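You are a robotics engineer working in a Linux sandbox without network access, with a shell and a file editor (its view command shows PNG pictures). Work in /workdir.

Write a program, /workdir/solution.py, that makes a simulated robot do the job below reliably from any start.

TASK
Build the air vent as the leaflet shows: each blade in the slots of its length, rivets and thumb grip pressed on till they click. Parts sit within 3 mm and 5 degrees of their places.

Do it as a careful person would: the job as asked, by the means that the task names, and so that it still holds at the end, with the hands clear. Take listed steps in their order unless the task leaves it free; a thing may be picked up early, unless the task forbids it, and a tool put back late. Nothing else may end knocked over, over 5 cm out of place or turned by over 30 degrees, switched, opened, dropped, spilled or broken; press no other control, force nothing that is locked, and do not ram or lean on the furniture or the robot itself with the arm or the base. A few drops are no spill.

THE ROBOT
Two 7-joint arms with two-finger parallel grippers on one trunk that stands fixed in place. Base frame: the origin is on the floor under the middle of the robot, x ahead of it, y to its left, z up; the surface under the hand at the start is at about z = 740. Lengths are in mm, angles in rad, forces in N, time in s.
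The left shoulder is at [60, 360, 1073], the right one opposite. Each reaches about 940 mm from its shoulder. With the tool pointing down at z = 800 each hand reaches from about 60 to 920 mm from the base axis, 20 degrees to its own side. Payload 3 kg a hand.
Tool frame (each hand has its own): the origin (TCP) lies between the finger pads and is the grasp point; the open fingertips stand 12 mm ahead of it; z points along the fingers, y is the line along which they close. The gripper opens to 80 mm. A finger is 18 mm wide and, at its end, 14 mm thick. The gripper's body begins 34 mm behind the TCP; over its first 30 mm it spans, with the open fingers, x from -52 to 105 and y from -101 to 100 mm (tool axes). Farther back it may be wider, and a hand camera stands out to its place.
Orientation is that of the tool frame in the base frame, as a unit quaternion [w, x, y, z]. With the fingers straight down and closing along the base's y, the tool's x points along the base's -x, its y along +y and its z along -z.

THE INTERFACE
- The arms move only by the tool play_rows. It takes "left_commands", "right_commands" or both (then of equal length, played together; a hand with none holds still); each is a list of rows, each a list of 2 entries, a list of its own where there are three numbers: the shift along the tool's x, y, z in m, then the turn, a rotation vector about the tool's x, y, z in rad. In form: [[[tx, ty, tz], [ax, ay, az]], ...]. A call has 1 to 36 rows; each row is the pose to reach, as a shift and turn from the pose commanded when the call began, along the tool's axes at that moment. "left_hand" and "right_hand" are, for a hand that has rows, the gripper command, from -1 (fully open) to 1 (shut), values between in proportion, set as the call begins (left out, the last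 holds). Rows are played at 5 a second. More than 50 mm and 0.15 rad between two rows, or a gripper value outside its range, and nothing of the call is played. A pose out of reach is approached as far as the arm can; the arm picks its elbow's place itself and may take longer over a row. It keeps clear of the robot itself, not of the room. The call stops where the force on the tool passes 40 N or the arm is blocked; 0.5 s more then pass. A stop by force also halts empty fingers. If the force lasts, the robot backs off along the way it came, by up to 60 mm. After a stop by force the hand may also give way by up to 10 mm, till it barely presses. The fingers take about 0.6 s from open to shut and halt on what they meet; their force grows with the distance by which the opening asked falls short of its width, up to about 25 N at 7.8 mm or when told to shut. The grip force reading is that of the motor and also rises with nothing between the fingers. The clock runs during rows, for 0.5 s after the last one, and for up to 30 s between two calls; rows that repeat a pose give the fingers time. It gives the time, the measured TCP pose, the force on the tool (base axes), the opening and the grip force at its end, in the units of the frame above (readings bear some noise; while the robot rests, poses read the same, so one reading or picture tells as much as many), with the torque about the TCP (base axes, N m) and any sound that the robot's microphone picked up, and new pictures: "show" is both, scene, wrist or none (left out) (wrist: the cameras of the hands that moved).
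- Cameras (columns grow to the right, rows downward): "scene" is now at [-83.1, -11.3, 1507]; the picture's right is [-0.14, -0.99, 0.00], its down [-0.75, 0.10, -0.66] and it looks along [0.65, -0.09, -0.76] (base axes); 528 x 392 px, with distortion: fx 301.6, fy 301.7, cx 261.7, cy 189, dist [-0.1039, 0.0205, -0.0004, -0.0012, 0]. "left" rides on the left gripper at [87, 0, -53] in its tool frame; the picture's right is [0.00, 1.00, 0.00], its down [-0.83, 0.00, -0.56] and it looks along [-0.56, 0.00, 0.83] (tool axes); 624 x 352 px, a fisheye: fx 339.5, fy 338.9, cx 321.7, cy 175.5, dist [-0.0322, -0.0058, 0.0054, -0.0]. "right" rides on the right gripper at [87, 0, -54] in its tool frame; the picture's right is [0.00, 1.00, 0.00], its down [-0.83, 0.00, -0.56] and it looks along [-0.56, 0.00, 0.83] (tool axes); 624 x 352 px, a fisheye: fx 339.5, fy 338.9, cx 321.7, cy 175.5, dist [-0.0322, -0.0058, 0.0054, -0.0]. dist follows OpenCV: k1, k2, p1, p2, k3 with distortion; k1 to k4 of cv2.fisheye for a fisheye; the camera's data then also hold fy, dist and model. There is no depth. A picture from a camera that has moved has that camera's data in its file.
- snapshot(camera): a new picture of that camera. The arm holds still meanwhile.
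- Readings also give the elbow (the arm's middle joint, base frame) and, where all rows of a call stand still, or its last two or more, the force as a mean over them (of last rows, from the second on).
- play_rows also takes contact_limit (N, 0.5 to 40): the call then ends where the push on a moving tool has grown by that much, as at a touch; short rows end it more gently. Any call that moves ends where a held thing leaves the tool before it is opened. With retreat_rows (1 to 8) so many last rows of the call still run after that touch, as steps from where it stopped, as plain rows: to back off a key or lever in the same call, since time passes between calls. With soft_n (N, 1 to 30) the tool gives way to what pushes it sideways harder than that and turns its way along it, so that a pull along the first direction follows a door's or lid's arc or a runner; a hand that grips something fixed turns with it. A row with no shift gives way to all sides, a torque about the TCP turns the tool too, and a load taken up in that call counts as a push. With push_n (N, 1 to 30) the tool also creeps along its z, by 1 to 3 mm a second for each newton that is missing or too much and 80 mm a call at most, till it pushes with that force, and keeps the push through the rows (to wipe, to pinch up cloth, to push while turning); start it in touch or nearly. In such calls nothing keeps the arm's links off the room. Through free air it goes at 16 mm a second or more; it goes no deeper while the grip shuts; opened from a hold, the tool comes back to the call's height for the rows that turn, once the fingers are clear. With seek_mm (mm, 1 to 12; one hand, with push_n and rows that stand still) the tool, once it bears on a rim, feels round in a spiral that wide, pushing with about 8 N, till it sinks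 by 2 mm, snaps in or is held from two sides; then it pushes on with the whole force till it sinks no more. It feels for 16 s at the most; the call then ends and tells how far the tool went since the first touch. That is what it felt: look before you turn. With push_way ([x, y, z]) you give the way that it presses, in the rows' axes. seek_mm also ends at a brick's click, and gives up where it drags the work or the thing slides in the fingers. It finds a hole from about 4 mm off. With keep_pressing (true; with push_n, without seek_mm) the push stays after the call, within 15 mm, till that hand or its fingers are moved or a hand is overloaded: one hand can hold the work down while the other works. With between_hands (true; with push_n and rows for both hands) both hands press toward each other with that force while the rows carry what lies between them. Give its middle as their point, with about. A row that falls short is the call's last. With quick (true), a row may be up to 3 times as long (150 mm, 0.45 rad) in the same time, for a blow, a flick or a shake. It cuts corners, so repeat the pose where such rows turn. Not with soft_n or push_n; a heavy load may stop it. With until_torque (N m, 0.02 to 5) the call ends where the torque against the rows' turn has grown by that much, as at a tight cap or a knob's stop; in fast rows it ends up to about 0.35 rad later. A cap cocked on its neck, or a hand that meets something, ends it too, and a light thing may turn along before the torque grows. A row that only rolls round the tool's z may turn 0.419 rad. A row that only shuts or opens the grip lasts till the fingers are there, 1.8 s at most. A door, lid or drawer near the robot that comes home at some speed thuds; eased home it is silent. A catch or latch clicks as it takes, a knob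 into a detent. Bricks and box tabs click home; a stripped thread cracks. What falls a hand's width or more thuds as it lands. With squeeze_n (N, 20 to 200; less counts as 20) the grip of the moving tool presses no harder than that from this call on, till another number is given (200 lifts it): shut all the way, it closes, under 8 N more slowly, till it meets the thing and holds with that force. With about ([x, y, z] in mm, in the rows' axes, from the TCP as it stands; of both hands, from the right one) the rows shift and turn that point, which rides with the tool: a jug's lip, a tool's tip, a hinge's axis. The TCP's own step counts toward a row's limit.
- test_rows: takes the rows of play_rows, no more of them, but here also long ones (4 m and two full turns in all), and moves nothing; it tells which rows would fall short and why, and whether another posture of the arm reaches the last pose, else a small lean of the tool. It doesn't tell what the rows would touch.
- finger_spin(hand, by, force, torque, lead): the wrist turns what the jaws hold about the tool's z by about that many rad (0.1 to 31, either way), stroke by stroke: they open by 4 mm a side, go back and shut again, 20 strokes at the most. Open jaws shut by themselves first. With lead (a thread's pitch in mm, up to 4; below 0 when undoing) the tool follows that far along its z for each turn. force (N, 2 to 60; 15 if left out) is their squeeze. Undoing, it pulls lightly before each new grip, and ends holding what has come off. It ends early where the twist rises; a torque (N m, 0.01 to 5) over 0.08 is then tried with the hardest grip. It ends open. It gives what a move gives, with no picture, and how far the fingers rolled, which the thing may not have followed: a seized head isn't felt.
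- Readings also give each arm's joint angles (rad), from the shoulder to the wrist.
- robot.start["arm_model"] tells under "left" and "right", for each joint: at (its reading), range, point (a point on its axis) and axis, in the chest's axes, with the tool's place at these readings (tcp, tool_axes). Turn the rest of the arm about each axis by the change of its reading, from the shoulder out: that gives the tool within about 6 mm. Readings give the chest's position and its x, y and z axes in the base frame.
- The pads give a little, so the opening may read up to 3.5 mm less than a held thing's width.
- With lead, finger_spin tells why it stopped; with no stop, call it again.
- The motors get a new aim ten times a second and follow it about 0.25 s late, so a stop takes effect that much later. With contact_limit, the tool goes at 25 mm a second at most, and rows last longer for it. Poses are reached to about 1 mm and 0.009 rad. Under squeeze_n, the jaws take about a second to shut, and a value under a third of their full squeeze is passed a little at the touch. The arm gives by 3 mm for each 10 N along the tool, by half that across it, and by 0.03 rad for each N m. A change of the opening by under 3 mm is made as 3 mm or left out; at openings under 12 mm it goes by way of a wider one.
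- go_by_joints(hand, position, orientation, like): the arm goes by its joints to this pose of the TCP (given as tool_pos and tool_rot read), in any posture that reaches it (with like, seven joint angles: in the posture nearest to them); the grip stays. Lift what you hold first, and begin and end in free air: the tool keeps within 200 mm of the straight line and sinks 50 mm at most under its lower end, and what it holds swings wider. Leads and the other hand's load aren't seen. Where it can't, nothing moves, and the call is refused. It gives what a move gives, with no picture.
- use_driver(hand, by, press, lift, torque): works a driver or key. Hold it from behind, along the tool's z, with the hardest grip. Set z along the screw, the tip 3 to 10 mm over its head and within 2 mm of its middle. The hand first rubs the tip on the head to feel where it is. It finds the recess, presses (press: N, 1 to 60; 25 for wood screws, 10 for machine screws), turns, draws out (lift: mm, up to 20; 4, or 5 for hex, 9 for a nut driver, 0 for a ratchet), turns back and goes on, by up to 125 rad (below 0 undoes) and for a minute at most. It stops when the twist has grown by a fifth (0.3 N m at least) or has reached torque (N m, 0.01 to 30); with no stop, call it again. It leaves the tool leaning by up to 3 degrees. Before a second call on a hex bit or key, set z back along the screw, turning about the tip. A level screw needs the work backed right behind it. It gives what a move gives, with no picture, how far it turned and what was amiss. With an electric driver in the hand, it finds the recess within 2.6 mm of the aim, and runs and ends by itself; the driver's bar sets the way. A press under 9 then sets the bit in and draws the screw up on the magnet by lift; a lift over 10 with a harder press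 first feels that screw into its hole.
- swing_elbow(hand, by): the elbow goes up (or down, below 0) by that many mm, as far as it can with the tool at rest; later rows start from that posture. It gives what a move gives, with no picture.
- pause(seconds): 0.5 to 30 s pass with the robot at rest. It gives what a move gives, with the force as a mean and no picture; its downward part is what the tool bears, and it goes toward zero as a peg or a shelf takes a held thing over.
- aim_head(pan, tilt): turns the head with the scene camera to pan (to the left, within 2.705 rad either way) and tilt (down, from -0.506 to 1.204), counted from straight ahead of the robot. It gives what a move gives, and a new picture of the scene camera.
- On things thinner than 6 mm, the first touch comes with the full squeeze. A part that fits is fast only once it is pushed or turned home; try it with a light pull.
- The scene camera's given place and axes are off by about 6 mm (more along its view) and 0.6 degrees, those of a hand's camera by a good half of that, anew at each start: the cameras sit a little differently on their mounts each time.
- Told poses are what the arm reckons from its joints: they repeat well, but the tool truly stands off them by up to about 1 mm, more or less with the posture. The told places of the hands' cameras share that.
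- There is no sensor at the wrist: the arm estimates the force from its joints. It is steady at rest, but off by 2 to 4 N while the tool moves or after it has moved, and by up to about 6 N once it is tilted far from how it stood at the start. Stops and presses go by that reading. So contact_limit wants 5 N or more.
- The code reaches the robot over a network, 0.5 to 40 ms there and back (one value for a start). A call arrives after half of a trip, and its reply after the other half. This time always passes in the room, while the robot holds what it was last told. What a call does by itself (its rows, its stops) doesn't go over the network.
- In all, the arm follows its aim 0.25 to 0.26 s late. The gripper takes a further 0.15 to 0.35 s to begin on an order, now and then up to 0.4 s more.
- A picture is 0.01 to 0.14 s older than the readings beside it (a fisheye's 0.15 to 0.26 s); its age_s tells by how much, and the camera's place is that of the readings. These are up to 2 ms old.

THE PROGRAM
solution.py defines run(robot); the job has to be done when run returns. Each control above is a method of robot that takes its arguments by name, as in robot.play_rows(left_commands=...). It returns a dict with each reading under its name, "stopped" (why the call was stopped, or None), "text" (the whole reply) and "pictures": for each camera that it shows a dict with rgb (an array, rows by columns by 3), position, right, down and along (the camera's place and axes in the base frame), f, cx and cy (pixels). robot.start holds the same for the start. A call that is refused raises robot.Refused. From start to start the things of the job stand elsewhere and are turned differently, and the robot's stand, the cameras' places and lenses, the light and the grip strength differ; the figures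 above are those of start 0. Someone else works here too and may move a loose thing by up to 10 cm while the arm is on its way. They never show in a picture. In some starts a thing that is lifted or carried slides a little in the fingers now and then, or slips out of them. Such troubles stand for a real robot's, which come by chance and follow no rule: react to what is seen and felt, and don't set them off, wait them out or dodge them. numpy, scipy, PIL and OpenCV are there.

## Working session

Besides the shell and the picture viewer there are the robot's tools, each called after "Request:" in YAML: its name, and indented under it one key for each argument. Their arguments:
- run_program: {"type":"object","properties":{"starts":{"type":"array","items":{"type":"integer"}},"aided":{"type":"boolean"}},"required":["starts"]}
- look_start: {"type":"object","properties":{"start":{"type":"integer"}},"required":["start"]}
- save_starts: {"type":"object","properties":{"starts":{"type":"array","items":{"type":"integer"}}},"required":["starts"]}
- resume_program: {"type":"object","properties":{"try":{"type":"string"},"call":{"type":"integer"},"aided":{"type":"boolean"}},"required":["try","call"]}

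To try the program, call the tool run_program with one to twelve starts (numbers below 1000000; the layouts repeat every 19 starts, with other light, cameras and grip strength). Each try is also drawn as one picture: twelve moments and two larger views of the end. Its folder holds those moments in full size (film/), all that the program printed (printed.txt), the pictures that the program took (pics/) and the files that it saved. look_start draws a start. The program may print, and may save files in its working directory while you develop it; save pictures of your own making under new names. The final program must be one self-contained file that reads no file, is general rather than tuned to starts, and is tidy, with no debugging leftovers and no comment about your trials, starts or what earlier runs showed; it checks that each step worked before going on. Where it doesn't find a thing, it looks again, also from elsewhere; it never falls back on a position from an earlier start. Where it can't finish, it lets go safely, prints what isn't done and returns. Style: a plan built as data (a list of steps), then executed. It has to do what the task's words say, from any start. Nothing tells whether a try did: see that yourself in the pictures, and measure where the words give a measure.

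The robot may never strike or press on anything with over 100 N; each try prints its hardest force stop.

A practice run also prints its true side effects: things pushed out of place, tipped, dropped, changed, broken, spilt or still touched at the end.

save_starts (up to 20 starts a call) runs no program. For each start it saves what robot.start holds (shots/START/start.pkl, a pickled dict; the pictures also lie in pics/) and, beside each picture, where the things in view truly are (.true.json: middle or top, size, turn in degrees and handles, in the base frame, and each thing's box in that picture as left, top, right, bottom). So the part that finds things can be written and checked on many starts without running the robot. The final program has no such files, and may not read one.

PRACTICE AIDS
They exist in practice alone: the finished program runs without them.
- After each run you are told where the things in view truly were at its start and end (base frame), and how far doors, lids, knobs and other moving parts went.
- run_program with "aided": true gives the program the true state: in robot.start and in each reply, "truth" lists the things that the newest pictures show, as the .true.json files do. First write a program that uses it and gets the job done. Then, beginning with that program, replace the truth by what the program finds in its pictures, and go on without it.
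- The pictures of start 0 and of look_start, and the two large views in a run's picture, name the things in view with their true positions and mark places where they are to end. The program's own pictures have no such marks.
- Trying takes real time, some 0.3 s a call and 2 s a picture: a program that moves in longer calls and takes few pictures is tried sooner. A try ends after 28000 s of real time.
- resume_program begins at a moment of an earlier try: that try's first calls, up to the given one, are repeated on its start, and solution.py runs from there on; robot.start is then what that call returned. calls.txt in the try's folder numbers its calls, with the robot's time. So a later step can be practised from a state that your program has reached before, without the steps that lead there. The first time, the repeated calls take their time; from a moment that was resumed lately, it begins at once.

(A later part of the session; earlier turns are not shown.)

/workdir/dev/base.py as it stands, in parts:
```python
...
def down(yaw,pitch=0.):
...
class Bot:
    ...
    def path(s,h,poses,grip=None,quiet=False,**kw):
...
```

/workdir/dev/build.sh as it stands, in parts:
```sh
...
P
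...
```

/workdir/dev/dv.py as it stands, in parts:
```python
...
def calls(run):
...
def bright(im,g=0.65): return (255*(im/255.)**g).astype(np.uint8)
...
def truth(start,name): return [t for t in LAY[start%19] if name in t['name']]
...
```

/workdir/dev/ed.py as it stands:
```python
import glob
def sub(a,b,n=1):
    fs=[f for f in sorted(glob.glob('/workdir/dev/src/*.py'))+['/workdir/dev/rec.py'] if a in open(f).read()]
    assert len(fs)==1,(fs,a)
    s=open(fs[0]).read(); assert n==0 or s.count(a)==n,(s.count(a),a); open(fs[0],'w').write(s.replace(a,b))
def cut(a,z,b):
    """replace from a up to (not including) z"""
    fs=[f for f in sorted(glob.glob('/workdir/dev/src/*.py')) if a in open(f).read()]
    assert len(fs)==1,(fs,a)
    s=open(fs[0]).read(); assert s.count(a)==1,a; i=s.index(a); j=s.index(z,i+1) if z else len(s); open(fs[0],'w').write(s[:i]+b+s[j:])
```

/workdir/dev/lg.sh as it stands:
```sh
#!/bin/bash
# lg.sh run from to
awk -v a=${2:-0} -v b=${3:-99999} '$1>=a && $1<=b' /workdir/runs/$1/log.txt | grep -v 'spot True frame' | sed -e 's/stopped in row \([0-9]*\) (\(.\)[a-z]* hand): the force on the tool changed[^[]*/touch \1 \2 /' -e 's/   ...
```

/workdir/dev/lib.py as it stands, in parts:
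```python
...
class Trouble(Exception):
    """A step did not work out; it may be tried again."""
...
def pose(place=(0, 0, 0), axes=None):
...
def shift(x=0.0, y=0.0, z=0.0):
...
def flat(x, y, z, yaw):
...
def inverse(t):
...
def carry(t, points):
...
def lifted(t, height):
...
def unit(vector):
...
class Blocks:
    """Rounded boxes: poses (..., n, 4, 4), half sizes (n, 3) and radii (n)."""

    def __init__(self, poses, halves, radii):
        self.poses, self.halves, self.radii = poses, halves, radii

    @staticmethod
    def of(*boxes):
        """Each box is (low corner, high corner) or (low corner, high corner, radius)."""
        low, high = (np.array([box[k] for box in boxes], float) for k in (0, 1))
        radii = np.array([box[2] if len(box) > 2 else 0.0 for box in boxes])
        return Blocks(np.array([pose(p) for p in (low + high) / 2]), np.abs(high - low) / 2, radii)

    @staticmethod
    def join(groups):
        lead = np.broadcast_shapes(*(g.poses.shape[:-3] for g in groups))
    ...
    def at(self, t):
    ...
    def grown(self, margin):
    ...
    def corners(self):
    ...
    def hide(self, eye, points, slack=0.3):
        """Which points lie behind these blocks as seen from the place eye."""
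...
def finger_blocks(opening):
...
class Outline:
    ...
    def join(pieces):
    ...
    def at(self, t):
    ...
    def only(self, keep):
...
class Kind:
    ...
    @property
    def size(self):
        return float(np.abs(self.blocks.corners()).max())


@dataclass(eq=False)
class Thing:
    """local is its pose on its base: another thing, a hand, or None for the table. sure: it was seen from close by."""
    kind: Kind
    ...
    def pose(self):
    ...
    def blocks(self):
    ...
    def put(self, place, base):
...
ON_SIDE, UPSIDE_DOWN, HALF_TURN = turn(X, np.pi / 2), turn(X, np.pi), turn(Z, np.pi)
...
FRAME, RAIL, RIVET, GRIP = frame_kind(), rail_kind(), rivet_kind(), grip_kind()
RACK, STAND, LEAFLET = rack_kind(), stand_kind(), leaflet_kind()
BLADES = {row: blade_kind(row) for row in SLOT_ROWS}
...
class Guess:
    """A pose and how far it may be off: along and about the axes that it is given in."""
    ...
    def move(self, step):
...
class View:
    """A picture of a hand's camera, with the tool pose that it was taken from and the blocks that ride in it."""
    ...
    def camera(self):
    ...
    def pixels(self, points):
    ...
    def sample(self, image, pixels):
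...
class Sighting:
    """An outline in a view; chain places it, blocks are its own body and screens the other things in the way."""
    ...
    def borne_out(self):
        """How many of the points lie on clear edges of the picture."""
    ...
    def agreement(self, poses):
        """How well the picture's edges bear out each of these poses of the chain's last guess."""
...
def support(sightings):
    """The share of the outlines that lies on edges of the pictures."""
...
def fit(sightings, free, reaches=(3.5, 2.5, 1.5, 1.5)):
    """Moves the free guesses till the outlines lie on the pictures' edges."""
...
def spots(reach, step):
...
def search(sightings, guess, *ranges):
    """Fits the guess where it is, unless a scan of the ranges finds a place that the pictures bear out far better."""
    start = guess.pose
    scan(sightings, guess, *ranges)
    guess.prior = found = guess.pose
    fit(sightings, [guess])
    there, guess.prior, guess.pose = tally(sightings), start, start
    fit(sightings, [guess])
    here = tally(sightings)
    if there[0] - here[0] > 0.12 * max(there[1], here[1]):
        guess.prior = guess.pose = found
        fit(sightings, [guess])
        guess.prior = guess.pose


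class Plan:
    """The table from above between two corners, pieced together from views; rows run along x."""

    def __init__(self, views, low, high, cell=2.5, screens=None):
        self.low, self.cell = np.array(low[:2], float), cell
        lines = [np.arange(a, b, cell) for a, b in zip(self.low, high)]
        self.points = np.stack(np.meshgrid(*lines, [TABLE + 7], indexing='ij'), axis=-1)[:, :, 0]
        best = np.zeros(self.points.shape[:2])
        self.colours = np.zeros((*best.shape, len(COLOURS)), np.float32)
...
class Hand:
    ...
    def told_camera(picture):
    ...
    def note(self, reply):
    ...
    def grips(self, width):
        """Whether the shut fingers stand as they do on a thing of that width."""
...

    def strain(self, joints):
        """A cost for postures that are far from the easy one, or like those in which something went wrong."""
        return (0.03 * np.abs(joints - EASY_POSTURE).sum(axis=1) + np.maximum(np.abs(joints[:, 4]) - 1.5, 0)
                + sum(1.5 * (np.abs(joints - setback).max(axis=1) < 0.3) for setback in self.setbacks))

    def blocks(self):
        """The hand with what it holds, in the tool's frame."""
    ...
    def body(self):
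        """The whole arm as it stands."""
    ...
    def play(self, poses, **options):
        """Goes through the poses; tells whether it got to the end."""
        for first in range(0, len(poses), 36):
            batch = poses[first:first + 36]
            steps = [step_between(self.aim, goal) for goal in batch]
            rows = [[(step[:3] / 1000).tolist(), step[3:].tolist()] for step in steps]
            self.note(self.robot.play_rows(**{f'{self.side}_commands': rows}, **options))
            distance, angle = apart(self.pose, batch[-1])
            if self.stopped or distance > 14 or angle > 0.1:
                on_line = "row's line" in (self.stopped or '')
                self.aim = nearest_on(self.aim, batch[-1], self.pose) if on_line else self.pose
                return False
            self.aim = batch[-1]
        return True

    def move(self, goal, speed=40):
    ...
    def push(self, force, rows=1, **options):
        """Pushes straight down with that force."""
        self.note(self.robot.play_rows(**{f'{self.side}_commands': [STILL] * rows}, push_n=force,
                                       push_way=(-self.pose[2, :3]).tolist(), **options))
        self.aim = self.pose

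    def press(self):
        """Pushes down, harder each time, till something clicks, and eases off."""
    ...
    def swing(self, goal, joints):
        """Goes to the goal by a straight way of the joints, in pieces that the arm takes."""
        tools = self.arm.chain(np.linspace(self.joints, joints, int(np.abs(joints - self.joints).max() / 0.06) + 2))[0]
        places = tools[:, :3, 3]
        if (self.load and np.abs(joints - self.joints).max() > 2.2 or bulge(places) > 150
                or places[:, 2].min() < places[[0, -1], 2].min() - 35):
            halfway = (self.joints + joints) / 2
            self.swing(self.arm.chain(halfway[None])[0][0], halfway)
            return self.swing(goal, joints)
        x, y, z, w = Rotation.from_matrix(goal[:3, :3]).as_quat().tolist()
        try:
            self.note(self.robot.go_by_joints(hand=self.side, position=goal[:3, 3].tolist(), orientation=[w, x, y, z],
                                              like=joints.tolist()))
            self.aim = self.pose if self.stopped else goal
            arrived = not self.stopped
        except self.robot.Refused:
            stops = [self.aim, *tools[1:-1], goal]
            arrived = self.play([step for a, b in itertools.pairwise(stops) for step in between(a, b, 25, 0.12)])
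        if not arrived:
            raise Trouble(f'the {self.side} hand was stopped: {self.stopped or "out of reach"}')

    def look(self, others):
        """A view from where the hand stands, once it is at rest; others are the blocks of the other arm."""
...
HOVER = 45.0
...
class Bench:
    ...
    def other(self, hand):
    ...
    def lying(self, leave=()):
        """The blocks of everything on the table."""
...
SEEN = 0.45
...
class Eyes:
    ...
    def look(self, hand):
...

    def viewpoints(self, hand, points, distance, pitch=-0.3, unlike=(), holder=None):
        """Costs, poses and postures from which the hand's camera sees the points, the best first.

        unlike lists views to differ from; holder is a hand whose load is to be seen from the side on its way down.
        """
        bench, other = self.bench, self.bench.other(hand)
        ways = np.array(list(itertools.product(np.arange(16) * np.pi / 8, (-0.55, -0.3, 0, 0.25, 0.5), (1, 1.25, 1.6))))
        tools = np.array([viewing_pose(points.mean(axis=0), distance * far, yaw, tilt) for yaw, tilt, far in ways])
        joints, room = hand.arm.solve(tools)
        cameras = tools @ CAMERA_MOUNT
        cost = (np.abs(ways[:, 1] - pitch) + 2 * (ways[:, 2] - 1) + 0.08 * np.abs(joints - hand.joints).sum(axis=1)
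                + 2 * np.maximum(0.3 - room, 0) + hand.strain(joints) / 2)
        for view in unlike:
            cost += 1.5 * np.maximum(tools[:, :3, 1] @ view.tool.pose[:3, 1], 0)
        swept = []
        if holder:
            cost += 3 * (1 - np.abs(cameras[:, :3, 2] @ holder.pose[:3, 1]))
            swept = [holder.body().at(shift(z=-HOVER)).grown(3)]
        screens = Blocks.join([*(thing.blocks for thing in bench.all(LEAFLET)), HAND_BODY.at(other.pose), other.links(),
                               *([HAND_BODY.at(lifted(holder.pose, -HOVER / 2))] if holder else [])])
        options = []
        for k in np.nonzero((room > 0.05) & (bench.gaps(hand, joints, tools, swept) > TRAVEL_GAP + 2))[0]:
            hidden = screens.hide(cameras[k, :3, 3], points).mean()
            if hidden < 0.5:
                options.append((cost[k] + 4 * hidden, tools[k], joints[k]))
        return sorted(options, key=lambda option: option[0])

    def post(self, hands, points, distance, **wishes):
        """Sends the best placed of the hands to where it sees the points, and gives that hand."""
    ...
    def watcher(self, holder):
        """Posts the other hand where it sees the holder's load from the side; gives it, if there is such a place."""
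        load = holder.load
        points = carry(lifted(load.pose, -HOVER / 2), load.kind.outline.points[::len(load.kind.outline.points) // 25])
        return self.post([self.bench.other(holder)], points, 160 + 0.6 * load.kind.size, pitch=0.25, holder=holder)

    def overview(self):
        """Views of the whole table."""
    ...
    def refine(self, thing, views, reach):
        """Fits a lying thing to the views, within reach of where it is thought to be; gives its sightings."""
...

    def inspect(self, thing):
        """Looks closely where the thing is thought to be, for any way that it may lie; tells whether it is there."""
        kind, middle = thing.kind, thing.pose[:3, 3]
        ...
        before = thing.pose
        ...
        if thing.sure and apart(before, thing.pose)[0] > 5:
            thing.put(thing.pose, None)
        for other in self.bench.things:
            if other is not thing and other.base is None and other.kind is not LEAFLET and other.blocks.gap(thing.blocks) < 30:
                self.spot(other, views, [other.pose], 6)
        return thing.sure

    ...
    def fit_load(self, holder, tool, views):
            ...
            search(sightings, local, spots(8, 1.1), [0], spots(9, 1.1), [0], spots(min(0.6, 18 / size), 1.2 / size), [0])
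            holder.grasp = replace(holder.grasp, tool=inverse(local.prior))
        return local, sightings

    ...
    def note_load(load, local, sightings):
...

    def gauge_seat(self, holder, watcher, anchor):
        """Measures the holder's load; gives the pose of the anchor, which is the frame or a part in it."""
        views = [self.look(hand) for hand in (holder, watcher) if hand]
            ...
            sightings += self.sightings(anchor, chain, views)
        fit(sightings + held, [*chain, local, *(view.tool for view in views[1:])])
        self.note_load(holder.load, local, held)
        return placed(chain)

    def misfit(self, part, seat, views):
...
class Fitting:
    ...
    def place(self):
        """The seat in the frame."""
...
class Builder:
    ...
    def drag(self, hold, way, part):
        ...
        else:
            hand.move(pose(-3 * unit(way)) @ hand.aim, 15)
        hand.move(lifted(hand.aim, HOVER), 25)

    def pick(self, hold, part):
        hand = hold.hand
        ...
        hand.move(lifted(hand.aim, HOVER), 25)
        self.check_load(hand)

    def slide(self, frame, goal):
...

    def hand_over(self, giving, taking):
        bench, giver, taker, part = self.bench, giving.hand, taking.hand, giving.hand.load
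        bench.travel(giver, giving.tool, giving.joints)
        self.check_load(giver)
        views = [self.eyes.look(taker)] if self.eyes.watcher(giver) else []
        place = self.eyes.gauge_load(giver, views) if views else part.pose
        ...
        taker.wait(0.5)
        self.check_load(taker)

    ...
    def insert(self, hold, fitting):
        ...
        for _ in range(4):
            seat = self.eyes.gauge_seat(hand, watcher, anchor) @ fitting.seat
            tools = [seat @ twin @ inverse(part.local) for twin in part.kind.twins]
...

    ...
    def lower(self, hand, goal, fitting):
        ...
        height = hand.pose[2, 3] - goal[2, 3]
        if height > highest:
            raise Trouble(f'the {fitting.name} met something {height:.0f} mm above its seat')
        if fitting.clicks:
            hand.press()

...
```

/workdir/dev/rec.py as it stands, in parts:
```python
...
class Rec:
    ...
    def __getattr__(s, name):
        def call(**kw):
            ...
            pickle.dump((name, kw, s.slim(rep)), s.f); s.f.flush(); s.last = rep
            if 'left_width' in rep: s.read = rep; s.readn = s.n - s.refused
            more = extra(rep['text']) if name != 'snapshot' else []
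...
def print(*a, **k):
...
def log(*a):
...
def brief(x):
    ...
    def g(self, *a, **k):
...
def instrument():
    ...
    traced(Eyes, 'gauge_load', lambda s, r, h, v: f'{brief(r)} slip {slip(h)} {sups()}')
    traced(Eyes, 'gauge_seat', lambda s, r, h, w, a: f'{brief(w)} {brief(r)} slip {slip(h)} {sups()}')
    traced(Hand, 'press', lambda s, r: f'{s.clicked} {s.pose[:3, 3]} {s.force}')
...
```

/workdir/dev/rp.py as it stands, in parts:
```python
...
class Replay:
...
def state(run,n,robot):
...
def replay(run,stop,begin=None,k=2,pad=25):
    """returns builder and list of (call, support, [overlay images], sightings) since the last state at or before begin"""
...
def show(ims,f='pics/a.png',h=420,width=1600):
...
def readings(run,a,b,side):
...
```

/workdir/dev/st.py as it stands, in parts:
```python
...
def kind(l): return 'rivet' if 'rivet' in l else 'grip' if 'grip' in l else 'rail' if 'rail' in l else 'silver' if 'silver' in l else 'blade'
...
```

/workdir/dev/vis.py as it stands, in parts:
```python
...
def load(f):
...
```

View /workdir/pics/a.png

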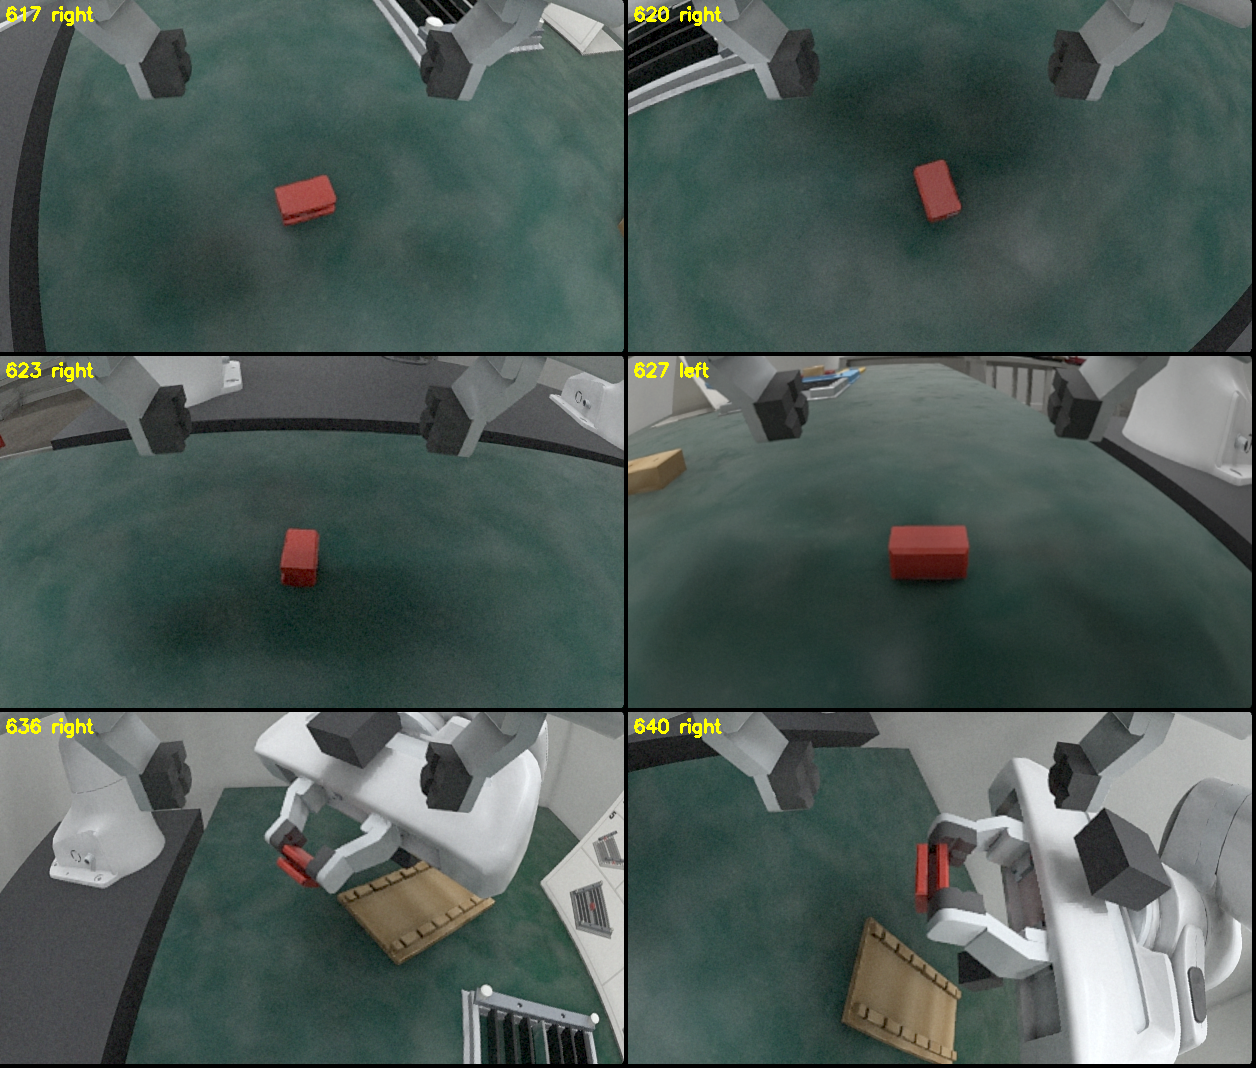

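```bash
cd /workdir/dev; cat > c29.py <<'E'
"""dataset of grip inspections: views + fitted pose"""
from rp import *
import re
out=[]
for f in sorted(glob.glob('/workdir/runs/02[012]_*/log.txt')):
    run=f.split('/')[-2]; st=int(run.split('start')[1]); L=open(f).read().split('\n')
    hits=[(int(l.split()[0]),[float(v) for v in re.findall(r'-?[\d.]+',l.split('@')[1])[:4]]) for l in L if 'spot True thumb grip' in l and l.count('/')>3]
    if not hits: continue
    r=Replay(run,0,0); ns=sorted(int(g[-8:-4]) for g in glob.glob(f'/workdir/runs/{run}/state_*.pkl'))
    b,_=state(run,ns[-1],r); H={h.side:h for h in b.bench.hands}; t=truth(st,'grip')[0]
    for c,(x,y,z,yaw) in hits:
        V=[];k=c
        while len(V)<3:
            n,kw,rep=r.cs[k]
            if n=='snapshot':
                h=H[kw['camera']]; p=rep['pictures'][h.side]; V.append((p,h.told_camera(p)@inverse(h.told_mount),h.mount.pose))
            k-=1
        tr=t['yaw'] if np.hypot(x-t['centre'][0],y-t['centre'][1])<3 else None
        out.append((run,c,(x,y,z,yaw),tr,V))
pickle.dump(out,open('grips.pkl','wb')); print(len(out))
E
python3 c29.py; cat > c30.py <<'E'
from rp import *
D=pickle.load(open('grips.pkl','rb'))
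def ribs(view,place):
    pts=carry(place,np.stack(np.meshgrid(spots(10,1),spots(4,.25),[-8],indexing='ij'),-1)[:,:,0])
    prof=view.sample(view.smooth,view.pixels(pts))[...,0].mean(axis=0)
    return unit(view.camera[:3,3]-place[:3,3])@-place[:3,2], np.ptp(prof)/prof.mean()
for run,c,(x,y,z,yaw),tr,V in D:
    vs=[View(p,t,Guess(m),finger_blocks(80).at(t)) for p,t,m in V]
    if tr is not None and abs((yaw-tr+180)%360-180)>90: yaw+=180; fl='FLIPPED'
    else: fl='' if tr is not None else '?'
    P=flat(x,y,0,np.radians(yaw))@GRIP.rests[0]
    f=lambda P:' '.join('%.2f:%.2f'%ribs(v,P) for v in vs if ribs(v,P)[0]>0.1)
    print(run[:3],run[9:],c,'slot',f(P).ljust(22),'plain',f(P@UPSIDE_DOWN).ljust(22),fl)
E
python3 c30.py
```

```text
37
020 22 600 slot 0.38:0.62              plain 0.38:0.47 0.36:0.43    
020 26 576 slot 0.48:0.62              plain 0.46:0.91 0.23:0.68    
020 27 609 slot 0.53:0.80              plain 0.53:0.62              
021 32 648 slot 0.51:0.55              plain 0.52:0.59              
021 33 669 slot 0.52:0.91              plain 0.52:0.53              
021 33 695 slot                        plain 0.52:0.35              ?
021 34 584 slot 0.26:0.35              plain 0.47:0.52 0.27:0.55    
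021 34 609 slot 0.53:0.30              plain 0.53:0.71              ?
021 36 650 slot 0.50:1.00              plain 0.51:0.47              
021 37 672 slot                        plain 0.54:0.41              
021 37 698 slot                        plain 0.53:0.44              ?
021 38 660 slot 0.52:0.53              plain 0.53:0.54              
021 39 626 slot 0.32:0.48              plain 0.31:0.60 0.42:0.55    
021 39 651 slot 0.53:0.43              plain                        ?
021 40 675 slot 0.47:0.38              plain 0.46:0.59 0.26:0.76    
021 47 634 slot                        plain                        FLIPPED
021 47 645 slot 0.32:0.42              plain                        
021 47 657 slot 0.33:0.37              plain                        FLIPPED
021 47 668 slot 0.32:0.44              plain                        
021 47 680 slot 0.34:0.45              plain                        FLIPPED
021 50 637 slot 0.40:0.49 0.37:0.40    plain 0.38:0.54              
021 50 662 slot 0.53:0.38              plain 0.53:1.09              ?
022 41 627 slot 0.17:0.49              plain 0.19:0.78 0.50:0.54    
022 42 619 slot 0.33:0.30 0.43:0.45    plain 0.32:0.52              
022 43 634 slot 0.27:0.30              plain 0.46:0.46 0.27:0.58    
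022 46 646 slot 0.46:0.73 0.26:0.57    plain 0.47:0.99              
022 53 591 slot 0.25:0.32              plain 0.46:0.52 0.27:0.58    
022 53 620 slot 0.14:0.49              plain 0.50:0.45              ?
022 53 647 slot 0.53:0.52              plain 0.52:0.42              ?
022 54 623 slot 0.47:0.47              plain                        FLIPPED
022 57 623 slot 0.52:0.84 0.11:0.35    plain 0.50:0.47              
022 59 818 slot 0.46:0.39              plain 0.47:0.58 0.26:0.80    
022 66 650 slot 0.35:0.63              plain                        
022 66 671 slot                        plain 0.21:0.85              ?
022 66 699 slot 0.47:0.64              plain 0.47:0.52 0.23:0.77    ?
022 68 706 slot 0.45:0.41 0.28:0.38    plain 0.26:0.60              FLIPPED
022 68 731 slot 0.51:0.78              plain                        ?
```

```bash
cd /workdir/dev; cat > c31.py <<'E'
from rp import *
D=pickle.load(open('grips.pkl','rb')); rows=[]
for run,c,(x,y,z,yaw),tr,V in D:
    if tr is None: continue
    vs=[View(p,t,Guess(m),finger_blocks(80).at(t)) for p,t,m in V]
    if abs((yaw-tr+180)%360-180)>90: yaw+=180
    P=flat(x,y,0,np.radians(yaw))@GRIP.rests[0]; row=[]
    for Q in (P,P@UPSIDE_DOWN):
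        v=max(vs,key=lambda v:unit(v.camera[:3,3]-Q[:3,3])@-Q[:3,2]); fa=unit(v.camera[:3,3]-Q[:3,3])@-Q[:3,2]
        up=np.sign(Q[2,1]); pts=carry(Q,np.stack(np.meshgrid(spots(17,.2),-up*spots(11,.2),[-8],indexing='xy'),-1)[:,:,0])
        im=bright(np.clip(v.sample(v.rgb.astype(np.float32),v.pixels(pts))*1.4,0,255),0.8).copy()
        if fa<0.2: im[:]=0
        cv2.putText(im,f'{run[9:]} {fa:.2f}',(2,12),0,0.45,(255,255,0),1); row.append(im)
    rows.append(np.hstack(row))
show(rows,h=111,width=1400)
E
python3 c31.py
```

```text
(no output)
```

View /workdir/pics/a.png

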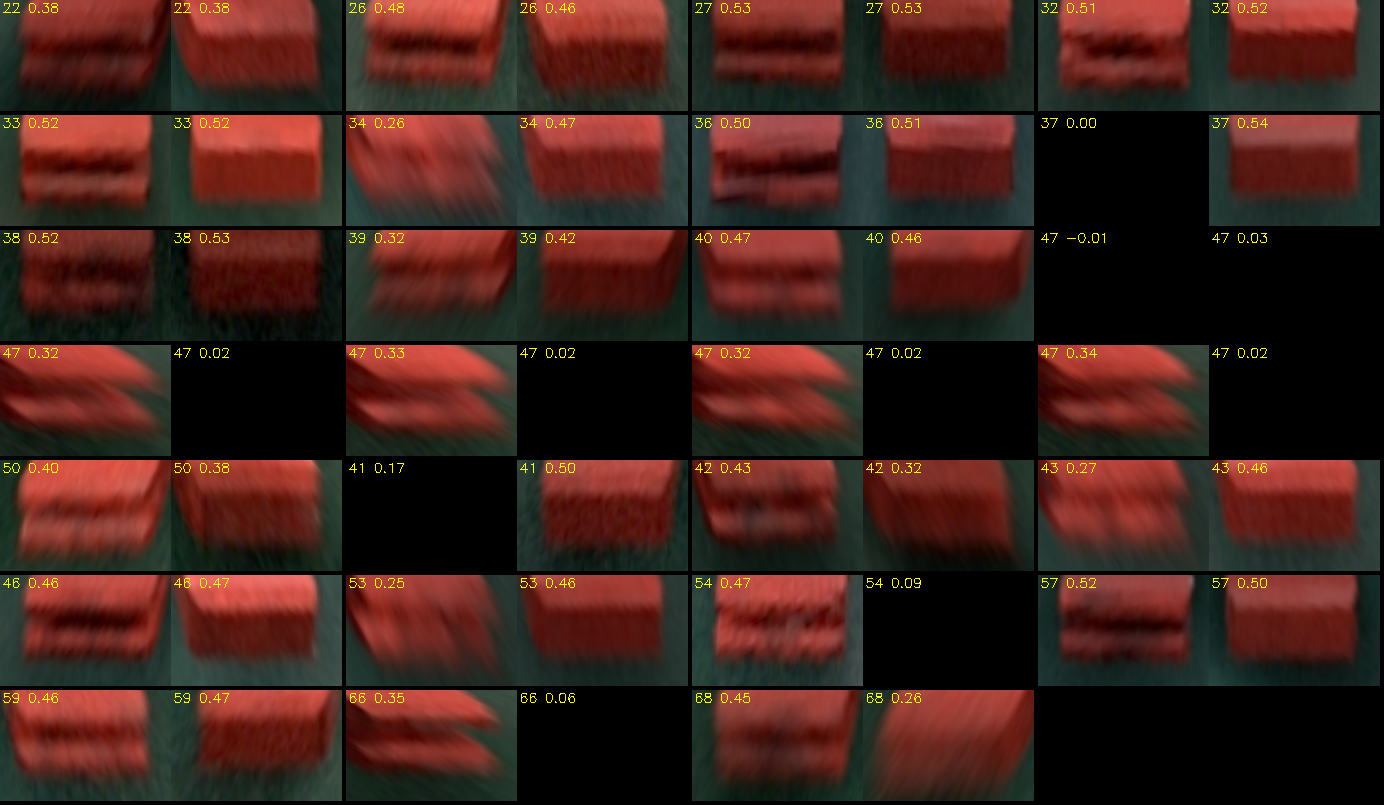

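```bash
cd /workdir/dev; python3 - <<'E'
s=open('c30.py').read()
s=s.replace("spots(4,.25)","spots(5.5,.25)").replace("np.ptp(prof)/prof.mean()","(np.minimum(np.maximum.accumulate(prof),np.maximum.accumulate(prof[::-1])[::-1])-prof).max()/prof.mean()")
open('c30.py','w').write(s)
E
python3 c30.py
```

```text
020 22 600 slot 0.38:0.23              plain 0.38:0.00 0.36:0.00    
020 26 576 slot 0.48:0.59              plain 0.46:0.00 0.23:0.00    
020 27 609 slot 0.53:0.81              plain 0.53:0.00              
021 32 648 slot 0.51:0.50              plain 0.52:0.00              
021 33 669 slot 0.52:0.55              plain 0.52:0.00              
021 33 695 slot                        plain 0.52:0.00              ?
021 34 584 slot 0.26:0.00              plain 0.47:0.00 0.27:0.00    
021 34 609 slot 0.53:0.01              plain 0.53:0.69              ?
021 36 650 slot 0.50:0.63              plain 0.51:0.00              
021 37 672 slot                        plain 0.54:0.00              
021 37 698 slot                        plain 0.53:0.00              ?
021 38 660 slot 0.52:0.52              plain 0.53:0.00              
021 39 626 slot 0.32:0.09              plain 0.31:0.00 0.42:0.00    
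021 39 651 slot 0.53:0.00              plain                        ?
021 40 675 slot 0.47:0.38              plain 0.46:0.00 0.26:0.00    
021 47 634 slot                        plain                        FLIPPED
021 47 645 slot 0.32:0.42              plain                        
021 47 657 slot 0.33:0.36              plain                        FLIPPED
021 47 668 slot 0.32:0.45              plain                        
021 47 680 slot 0.34:0.45              plain                        FLIPPED
021 50 637 slot 0.40:0.26 0.37:0.17    plain 0.38:0.00              
021 50 662 slot 0.53:0.00              plain 0.53:0.62              ?
022 41 627 slot 0.17:0.00              plain 0.19:0.00 0.50:0.00    
022 42 619 slot 0.33:0.27 0.43:0.28    plain 0.32:0.00              
022 43 634 slot 0.27:0.10              plain 0.46:0.00 0.27:0.00    
022 46 646 slot 0.46:0.72 0.26:0.00    plain 0.47:0.00              
022 53 591 slot 0.25:0.01              plain 0.46:0.00 0.27:0.00    
022 53 620 slot 0.14:0.00              plain 0.50:0.00              ?
022 53 647 slot 0.53:0.51              plain 0.52:0.00              ?
022 54 623 slot 0.47:0.48              plain                        FLIPPED
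022 57 623 slot 0.52:0.62 0.11:0.00    plain 0.50:0.00              
022 59 818 slot 0.46:0.39              plain 0.47:0.00 0.26:0.00    
022 66 650 slot 0.35:0.64              plain                        
022 66 671 slot                        plain 0.21:0.00              ?
022 66 699 slot 0.47:0.62              plain 0.47:0.00 0.23:0.00    ?
022 68 706 slot 0.45:0.15 0.28:0.00    plain 0.26:0.00              FLIPPED
022 68 731 slot 0.51:0.35              plain                        ?
```

```bash
cd /workdir; dev/lg.sh 022_start68 185 216 220;  cd dev; python3 -c "
from rp import *
readings('022_start68',200,209,'left')"; cd ..; dev/lg.sh 022_start59 395 500 200 | grep -v '^[0-9]* *spot True [kb1]'
```

```text
189 insert left cost 0.1 w4 (512.9,51.5,768.1 173.4) tilt 0.00 153
195 gauge_seat right (519.0,30.6,753.1 173.4) slip [ 0. 0. -0. -1.1 -0.2 -0.3] 0.68/429
201 gauge_seat right (519.0,30.5,753.4 173.4) slip [ 0.1 0. -0.1 -0. 4. 0.5] 0.59/367
203 >> play_rows touch 32 l [[0.3, 0.7, 0.7], [2.7, -0.5, -0.2]]
203 lower [-0.2 0.5 -1.1 -0.2 2.3 1.6] force [0.3 0.7 0.7] width 2.3
204 >> play_rows stopped in row 1 (left hand): the force on the tool passed its limit at 40 N (the readings are from after the [[0.5, -0.2, -1.0], [2.8, -0.4, -0.3]]
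211 settle 153@(521.5,50.8,752.6 -6.7) black 153 
211 misfit 0.86 [ -0.2 -0. 0.4 -22.1 4.6 -2.6] 0.79/401
211 PRINT Done: put in the 153.
211 pick right cost 0.2 w4 (433.6,264.8,773.1 -91.4) tilt 0.00 145@(433.7,269.3,758.0 88.6)
215 spot True 145@(433.9,268.4,758.0 88.8) 0.73/209
200 pause  0 [511.5, 51.4, 784.8] 2.3 35.7 [1.3, 0.4, -0.2] 343.2
202 play_  1 [511.5, 51.4, 784.8] 2.3 36.0 [1.3, 0.4, -0.3] 345.3
203 play_  33 [512.0, 51.9, 769.5] 2.3 36.1 [0.3, 0.7, 0.7] 352.2
204 play_ 0.84 1 [512.2, 52.1, 769.6] 6.7 0.0 [0.5, -0.2, -1.0] 353.1
205 play_  1 [512.2, 52.3, 769.8] 10.7 0.0 [0.5, -0.3, -0.9] 353.8
206 play_  9 [512.6, 52.0, 814.8] 10.7 0.0 [-0.1, 0.4, -1.7] 356.1
207 play_ -1.0 1 [512.6, 52.0, 814.7] 79.8 0.1 [-0.2, 0.2, -1.4] 357.7
208 pause  0 [512.6, 52.1, 814.7] 79.8 0.2 [-0.2, 0.3, -1.4] 359.0
399 hand_over left cost 0.0 w5.4 (510.0,0.0,805.0 90.0) tilt 0.89 right cost 0.0 w13 (0.0,0.0,10.5 180.0) tilt 0.20
403 gauge_load (509.9,-14.9,811.4 90.1) slip [ 0.7 0. -0.2 -0. 1. 0. ] 0.94/36
407 gauge_load (510.5,-15.0,811.4 90.1) slip [ 0.7 0. -0.2 0. -42.7 -0.1] 0.73/103
414 insert right cost 0.3 w13 (789.0,7.5,779.5 179.5) tilt 0.20 rivet at the wide end of the first keeper rail
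425 gauge_seat left (713.0,7.3,758.7 -0.2) slip [-0.1 0. -0.4 -0.3 19. 0.1] 0.86/95
431 gauge_seat left (712.5,7.7,759.6 -0.3) slip [-0.6 0. 0.2 -0.4 29.2 0.1] 0.50/89
436 TROUBLE in gauge_seat the rivet does not show in the fingers as it should
436 PRINT Trouble: the rivet does not show in the fingers as it should.
436 recover
439 put_down right cost 0.1 w13 (461.9,0.1,769.7 0.0) tilt 0.46
443 >> play_rows touch 19 r [[1.4, -1.4, 0.6], [-2.1, 0.9, -0.4]]
448 locate rivet@(696.0,-239.0,746.5 0.0)
454 spot True rivet@(696.3,-240.0,746.5 8.2) 0.30/90 0.93/177 0.93/177 0.49/186
454 pick right cost 4.8 w5.4 (694.2,-224.9,754.1 -81.8) tilt 0.00 rivet@(696.3,-240.0,746.5 8.2)
457 spot True rivet@(696.6,-240.1,746.5 8.5) 0.98/81
462 hand_over right cost 0.0 w5.4 (560.0,-250.0,805.0 90.0) tilt 0.89 left cost 0.0 w13 (0.0,0.0,10.5 180.0) tilt 0.20
467 gauge_load (560.3,-233.9,812.7 -89.7) slip [ 0.3 -0. 0.1 0. 4.8 0. ] 0.81/48
471 gauge_load (559.7,-234.4,812.3 -89.7) slip [-0.1 -0. 0. 0. 21. 0.4] 0.86/107
478 insert left cost 0.3 w13 (788.7,7.4,779.5 179.5) tilt 0.20 rivet at the wide end of the first keeper rail
486 gauge_seat right (713.2,7.3,758.7 -0.5) slip [ 0.3 -0.1 -0.3 0.1 47.8 -0. ] 0.57/113
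492 TROUBLE in gauge_seat the rivet does not show in the fingers as it should
492 PRINT Trouble: the rivet does not show in the fingers as it should.
492 recover
495 put_down left cost 0.1 w13 (410.0,150.0,769.6 180.0) tilt 0.00
499 >> play_rows touch 17 l [[0.5, 0.1, -0.7], [1.0, 0.5, 1.1]]
```

```bash
cd /workdir/dev; cat > c32.py <<'E'
from rp import *
import collections
D=collections.defaultdict(list)
for run in ('022_start68','022_start57','022_start42'):
    cs=calls(run); last=None
    for n,kw,rep in cs:
        if not isinstance(rep,dict) or 'left_width' not in rep: continue
        for h in ('left','right'):
            if f'{h}_hand' in kw and last[f'{h}_width']<30 and kw[f'{h}_hand']<1 and last[f'{h}_gripper_force']>10: D[(round(last[f'{h}_width']),round(40*(1-kw[f'{h}_hand']),1))].append((round(rep['time_s']-last['time_s'],1),rep[f'{h}_width']))
        last=rep
for k in sorted(D): print(k,D[k][:12])
ims=[]
for c in (436,492):
    b,got=replay('022_start59',c,k=4,pad=22); n,v,im,S=got[-1]; print(n,v,[(round(float(s.borne_out())),len(s.found)) for s in S]); ims+=im
show(ims,h=380,width=1500)
E
python3 c32.py
```

```text
(0, 80.0) [(2.0, 80.0)]
(2, 6.4) [(1.3, 6.7), (1.2, 7.0), (0.9, 6.7), (1.2, 7.0), (1.3, 6.7)]
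(3, 6.4) [(1.3, 5.8), (1.2, 7.0), (1.2, 7.2), (1.7, 5.5), (1.2, 7.2), (1.7, 7.2), (1.2, 7.2), (1.2, 5.8), (1.2, 5.8), (1.3, 6.1), (1.2, 5.8), (1.2, 7.3)]
(3, 12.0) [(0.9, 12.5), (0.9, 12.5), (1.2, 11.8)]
(3, 17.4) [(1.1, 17.4), (1.1, 17.4)]
(4, 15.4) [(0.9, 15.1)]
(4, 17.4) [(0.9, 17.4), (0.9, 17.4), (1.3, 17.4), (1.6, 17.7), (1.1, 17.7), (1.1, 17.7), (0.9, 17.7), (1.1, 17.7), (1.1, 17.7), (0.9, 16.9)]
(11, 21.0) [(1.2, 21.2), (1.1, 20.9), (0.9, 21.5), (1.1, 20.9)]
(12, 15.4) [(1.2, 15.1)]
(12, 21.0) [(0.9, 21.5), (1.1, 21.5), (1.1, 20.9), (1.4, 20.9), (1.0, 21.5), (1.1, 21.8), (0.9, 21.8), (1.2, 21.8), (1.4, 20.8), (1.2, 20.7), (1.5, 21.1)]
(15, 18.4) [(1.2, 18.8), (1.7, 18.8), (1.6, 18.6), (1.6, 18.6), (1.7, 18.0), (2.1, 18.0)]
(15, 24.0) [(1.4, 24.1)]
(23, 32.0) [(1.1, 32.2)]
(24, 32.0) [(1.1, 32.5)]
(24, 42.0) [(1.2, 42.3)]
(26, 38.0) [(0.9, 38.6), (1.1, 38.3), (1.1, 37.6)]
Trouble: the rivet does not show in the fingers as it should.
436 0.29943764 [(18, 63), (9, 27)]
Trouble: the rivet does not show in the fingers as it should.
492 0.3447103 [(24, 69), (11, 35)]
```

View /workdir/pics/a.png

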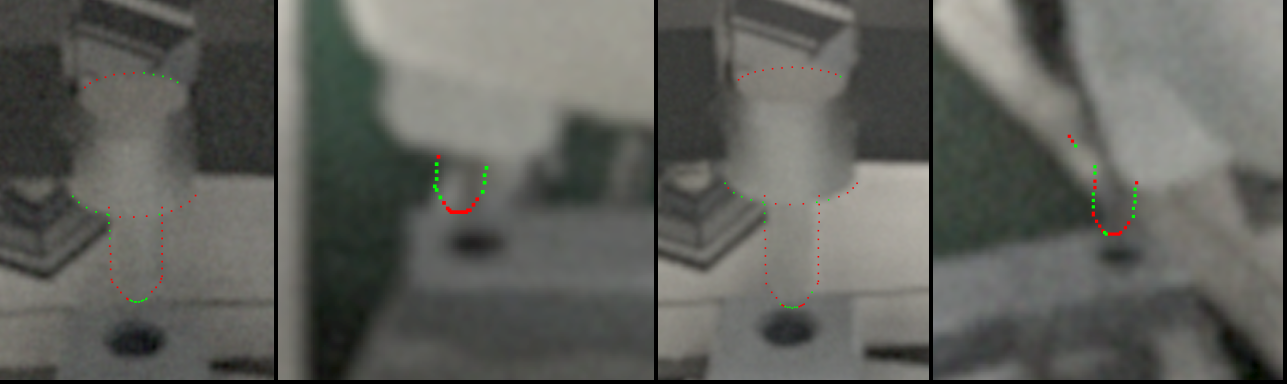

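```bash
cd /workdir && cp -r dev/src dev/src_022 && python3 - <<'E'
import sys
sys.path.insert(0,'/workdir/dev')
from ed import *
# A: the load is checked after every move
sub('''    def strain(self, joints):''','''    def check_load(self):
        if self.load and not self.grips(self.grasp.width):
            self.aim = self.pose
            raise Trouble(f'the {self.load.kind.name} is no longer held')

    def strain(self, joints):''')
sub('''            self.note(self.robot.play_rows(**{f'{self.side}_commands': rows}, **options))
''','''            self.note(self.robot.play_rows(**{f'{self.side}_commands': rows}, **options))
            self.check_load()
''')
sub('''        if not arrived:
            raise Trouble(f'the {self.side} hand was stopped''','''        self.check_load()
        if not arrived:
            raise Trouble(f'the {self.side} hand was stopped''')
sub('''                                       push_way=(-self.pose[2, :3]).tolist(), **options))
        self.aim = self.pose
''','''                                       push_way=(-self.pose[2, :3]).tolist(), **options))
        self.aim = self.pose
        self.check_load()
''')
cut('''    @staticmethod
    def check_load(hand):''','    def hand_over','')
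sub('''        hand.move(lifted(hand.aim, HOVER), 25)
        self.check_load(hand)
''','''        hand.move(lifted(hand.aim, HOVER), 25)
''')
sub('''        self.check_load(giver)
''','')
sub('self.check_load(taker)','taker.check_load()')
sub('''        self.check_load(hand)
''','',3)
# B: the groove of the thumb grip
sub('''    def viewpoints(self, hand, points, distance, pitch=-0.3, unlike=(), holder=None):
        """Costs, poses and postures from which the hand's camera sees the points, the best first.

        unlike lists views to differ from; holder is a hand whose load is to be seen from the side on its way down.
''','''    def viewpoints(self, hand, points, distance, pitch=-0.3, unlike=(), along=None, holder=None):
        """Costs, poses and postures from which the hand's camera sees the points, the best first.

        unlike lists views to differ from, along is a line to look along either way, and holder is a hand that is
        to come down with its load meanwhile.
''')
sub('''        swept = []
        if holder:
            cost += 3 * (1 - np.abs(cameras[:, :3, 2] @ holder.pose[:3, 1]))
            swept = [holder.body().at(shift(z=-HOVER)).grown(3)]
''','''        if along is not None:
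            cost += 3 * (1 - np.abs(cameras[:, :3, 2] @ along))
        swept = [holder.body().at(shift(z=-HOVER)).grown(3)] if holder else []
''')
sub('''        return self.post([self.bench.other(holder)], points, 160 + 0.6 * load.kind.size, pitch=0.25, holder=holder)
''','''        return self.post([self.bench.other(holder)], points, 160 + 0.6 * load.kind.size, pitch=0.25,
                         along=holder.pose[:3, 1], holder=holder)
''')
sub('''    def inspect(self, thing):''','''    def groove(self, grip, place, view):
        """What the view shows of the underside of the thumb grip at that place: above 0 a groove, below 0 none."""
        points = carry(place, np.stack(np.meshgrid(spots(10, 1), spots(5.5, 0.25), [-8], indexing='ij'), axis=-1)[:, :, 0])
        eye, screens = view.camera[:3, 3], Blocks.join([view.screens, *self.bench.lying([grip])])
        if unit(place[:3, 3] - eye) @ place[:3, 2] < 0.35 or screens.hide(eye, points[::5, ::4].reshape(-1, 3)).any():
            return 0.0
        shades = view.sample(view.smooth, view.pixels(points))[..., 0].mean(axis=0)
        banks = np.minimum(np.maximum.accumulate(shades), np.maximum.accumulate(shades[::-1])[::-1])
        return min((banks - shades).max() / shades.mean(), 0.25) - 0.06

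    def find_groove(self, grip, views):
        """Tells the thumb grip's underside from its top, with more views if need be."""
        for looks_left in (2, 1, 0):
            below, above = (sum(self.groove(grip, grip.pose @ side, view) for view in views)
                            for side in (np.eye(4), UPSIDE_DOWN))
            if abs(below - above) > 0.1 or not looks_left:
                break
            hand = self.post(self.bench.free_hands, grip.blocks.corners()[0], 150, pitch=0.1, along=grip.pose[:3, 2],
                             unlike=views[-1:] if looks_left < 2 else ())
            views = [*views, self.look(hand)] if hand else views
        if above > below:
            grip.put(grip.pose @ UPSIDE_DOWN, None)
            self.refine(grip, views, 2)

    def inspect(self, thing):''')
sub('''            thing.put(thing.pose, None)
        for other''','''            thing.put(thing.pose, None)
        if thing.sure and kind is GRIP:
            self.find_groove(thing, views)
        for other''')
# C: a load that was seen once may show poorly later on
sub('''        fit(sightings + held, [*chain, local, *(view.tool for view in views[1:])])
        self.note_load(holder.load, local, held)
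''','''        fit(sightings + held, [*chain, local, *(view.tool for view in views[1:])])
        if first or support(held) > SEEN:
            self.note_load(holder.load, local, held)
''')
sub('''    def gauge_seat(self, holder, watcher, anchor):
        """Measures the holder's load; gives the pose of the anchor, which is the frame or a part in it."""''',
'''    def gauge_seat(self, holder, watcher, anchor, first):
        """Gives the pose of the anchor, which is the frame or a part in it, and measures the holder's load.

        The load has to show the first time; later it may be lost against a background of its own colour.
        """''')
sub('self.eyes.gauge_seat(hand, watcher, anchor) @','self.eyes.gauge_seat(hand, watcher, anchor, first=goal is None) @')
sub("lambda s, r, h, w, a: f'{brief(w)}","lambda s, r, h, w, a, first: f'{brief(w)}")
# D
sub('''        if height > highest:
            raise''','''        if height > highest:
            hand.load.sure = not hand.setbacks
            raise''')
# F
sub('''class Plan:''','''def fit_ends(sightings, guess, reach):
    """Moves the guess at a long thing lengthwise if its ends show clearly better somewhere else within reach."""
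    ends = [Sighting(one.view, one.outline.only(np.abs(one.outline.along[:, 0]) < 0.5), one.chain, one.blocks, one.screens)
            for one in sightings]
    steps = spots(reach, 0.5)
    poses = guess.pose @ np.array([shift(x) for x in steps])
    scores = np.mean([end.agreement(poses) for end in ends], axis=0)
    if scores.max() > 1.3 * scores[np.abs(steps) < 1.6].max() + 0.04:
        guess.pose = guess.prior = poses[scores.argmax()]
        fit(sightings, [guess])


class Plan:''')
sub('''        fit(sightings, [guess])
        thing.put(levelled''','''        fit(sightings, [guess])
        if thing.kind.slender:
            fit_ends(sightings, guess, 5 * reach)
        thing.put(levelled''')
sub('''            holder.grasp = replace(''','''            if load.kind.slender:
                fit_ends(sightings, local, 25)
            holder.grasp = replace(''')
sub('''        return float(np.abs(self.blocks.corners()).max())
''','''        return float(np.abs(self.blocks.corners()).max())

    @property
    def slender(self):
        return self.size > 5 * np.abs(self.blocks.corners()[..., 1:]).max()
''')
E
sed -i 's/^    def size(self):/    def size(self):/' dev/src/35_kinds.py; dev/build.sh dev/e0.py; cd dev; python3 -c "
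from lib import *
print([(k.name,k.slender) for k in (FRAME,RAIL,RIVET,GRIP,RACK,STAND,LEAFLET,*BLADES.values())])"
cat > c33.py <<'E'
from rp import *
import builtins
plain=lib.fit_ends; R=[]
def fe(S,g,reach):
    ends=[Sighting(o.view,o.outline.only(np.abs(o.outline.along[:,0])<0.5),o.chain,o.blocks,o.screens) for o in S]
    steps=spots(reach,.5); sc=np.mean([e.agreement(g.pose@np.array([shift(x) for x in steps])) for e in ends],axis=0)
    far=np.abs(steps)>3
    R.append((CUR[0].n,len(S),reach,sc[np.abs(steps)<1.6].max(),sc[far].max(),steps[far][sc[far].argmax()]))
lib.fit_ends=fe
CUR=[None]; init=Replay.__init__
def ini(s,*a): init(s,*a); CUR[0]=s
Replay.__init__=ini; lib.print=lambda *a,**k:None; lib.overlay=None
import rp; rp.overlay=lambda *a,**k:None
for run in sys.argv[1:]:
    ns=sorted(int(f[-8:-4]) for f in glob.glob(f'/workdir/runs/{run}/state_*.pkl')); R.clear()
    for a,b in zip(ns,ns[1:]):
        if a<400: replay(run,b,a)
    print(run,len(R),' '.join(f'[{n}/{k} {h:.2f} {f:.2f}@{x:.0f}{" FIRE" if f>1.3*h+.04 else ""}]' for n,k,r,h,f,x in R if f>0.9*h))
E
python3 c33.py 022_start44 022_start57 2>&1 | grep -v DIVERGED
```

```text
2297 solution.py
[('frame', np.False_), ('keeper rail', np.True_), ('rivet', np.False_), ('thumb grip', np.False_), ('blade rack', np.False_), ('rivet stand', np.False_), ('leaflet', np.False_), ('black 185 mm blade', np.True_), ('black 177 mm blade', np.True_), ('black 169 mm blade', np.True_), ('silver 161 mm blade', np.True_), ('black 153 mm blade', np.True_), ('black 145 mm blade', np.True_), ('black 137 mm blade', np.True_)]
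022_start44 54 [71/2 0.27 0.25@14] [84/1 0.34 0.33@12] [193/2 0.13 0.29@30 FIRE] [193/2 0.22 0.33@-22 FIRE] [193/2 0.22 0.33@22 FIRE] [198/1 0.26 0.29@15] [209/2 0.12 0.37@20 FIRE] [229/2 0.10 0.26@24 FIRE] [229/2 0.08 0.07@12] [229/2 0.07 0.08@-12] [234/1 0.20 0.34@8 FIRE] [245/2 0.22 0.46@23 FIRE] [264/2 0.09 0.24@21 FIRE] [264/2 0.06 0.07@8] [264/2 0.06 0.07@-21] [285/2 0.33 0.31@8] [299/1 0.20 0.19@4] [313/2 0.24 0.24@-8] [313/2 0.03 0.05@-32] [313/2 0.03 0.05@32] [348/1 0.15 0.21@16] [360/2 0.17 0.27@-13 FIRE] [366/2 0.17 0.28@-12 FIRE] [386/2 0.29 0.35@20] [386/2 0.31 0.29@27] [386/2 0.33 0.33@-22] [386/2 0.31 0.31@26] [386/2 0.33 0.33@22] [403/2 0.12 0.31@7 FIRE] [403/2 0.15 0.37@-30 FIRE]
022_start57 35 [54/1 0.34 0.31@-15] [84/1 0.38 0.38@-15] [126/1 0.34 0.35@14] [322/2 0.33 0.35@6]
```

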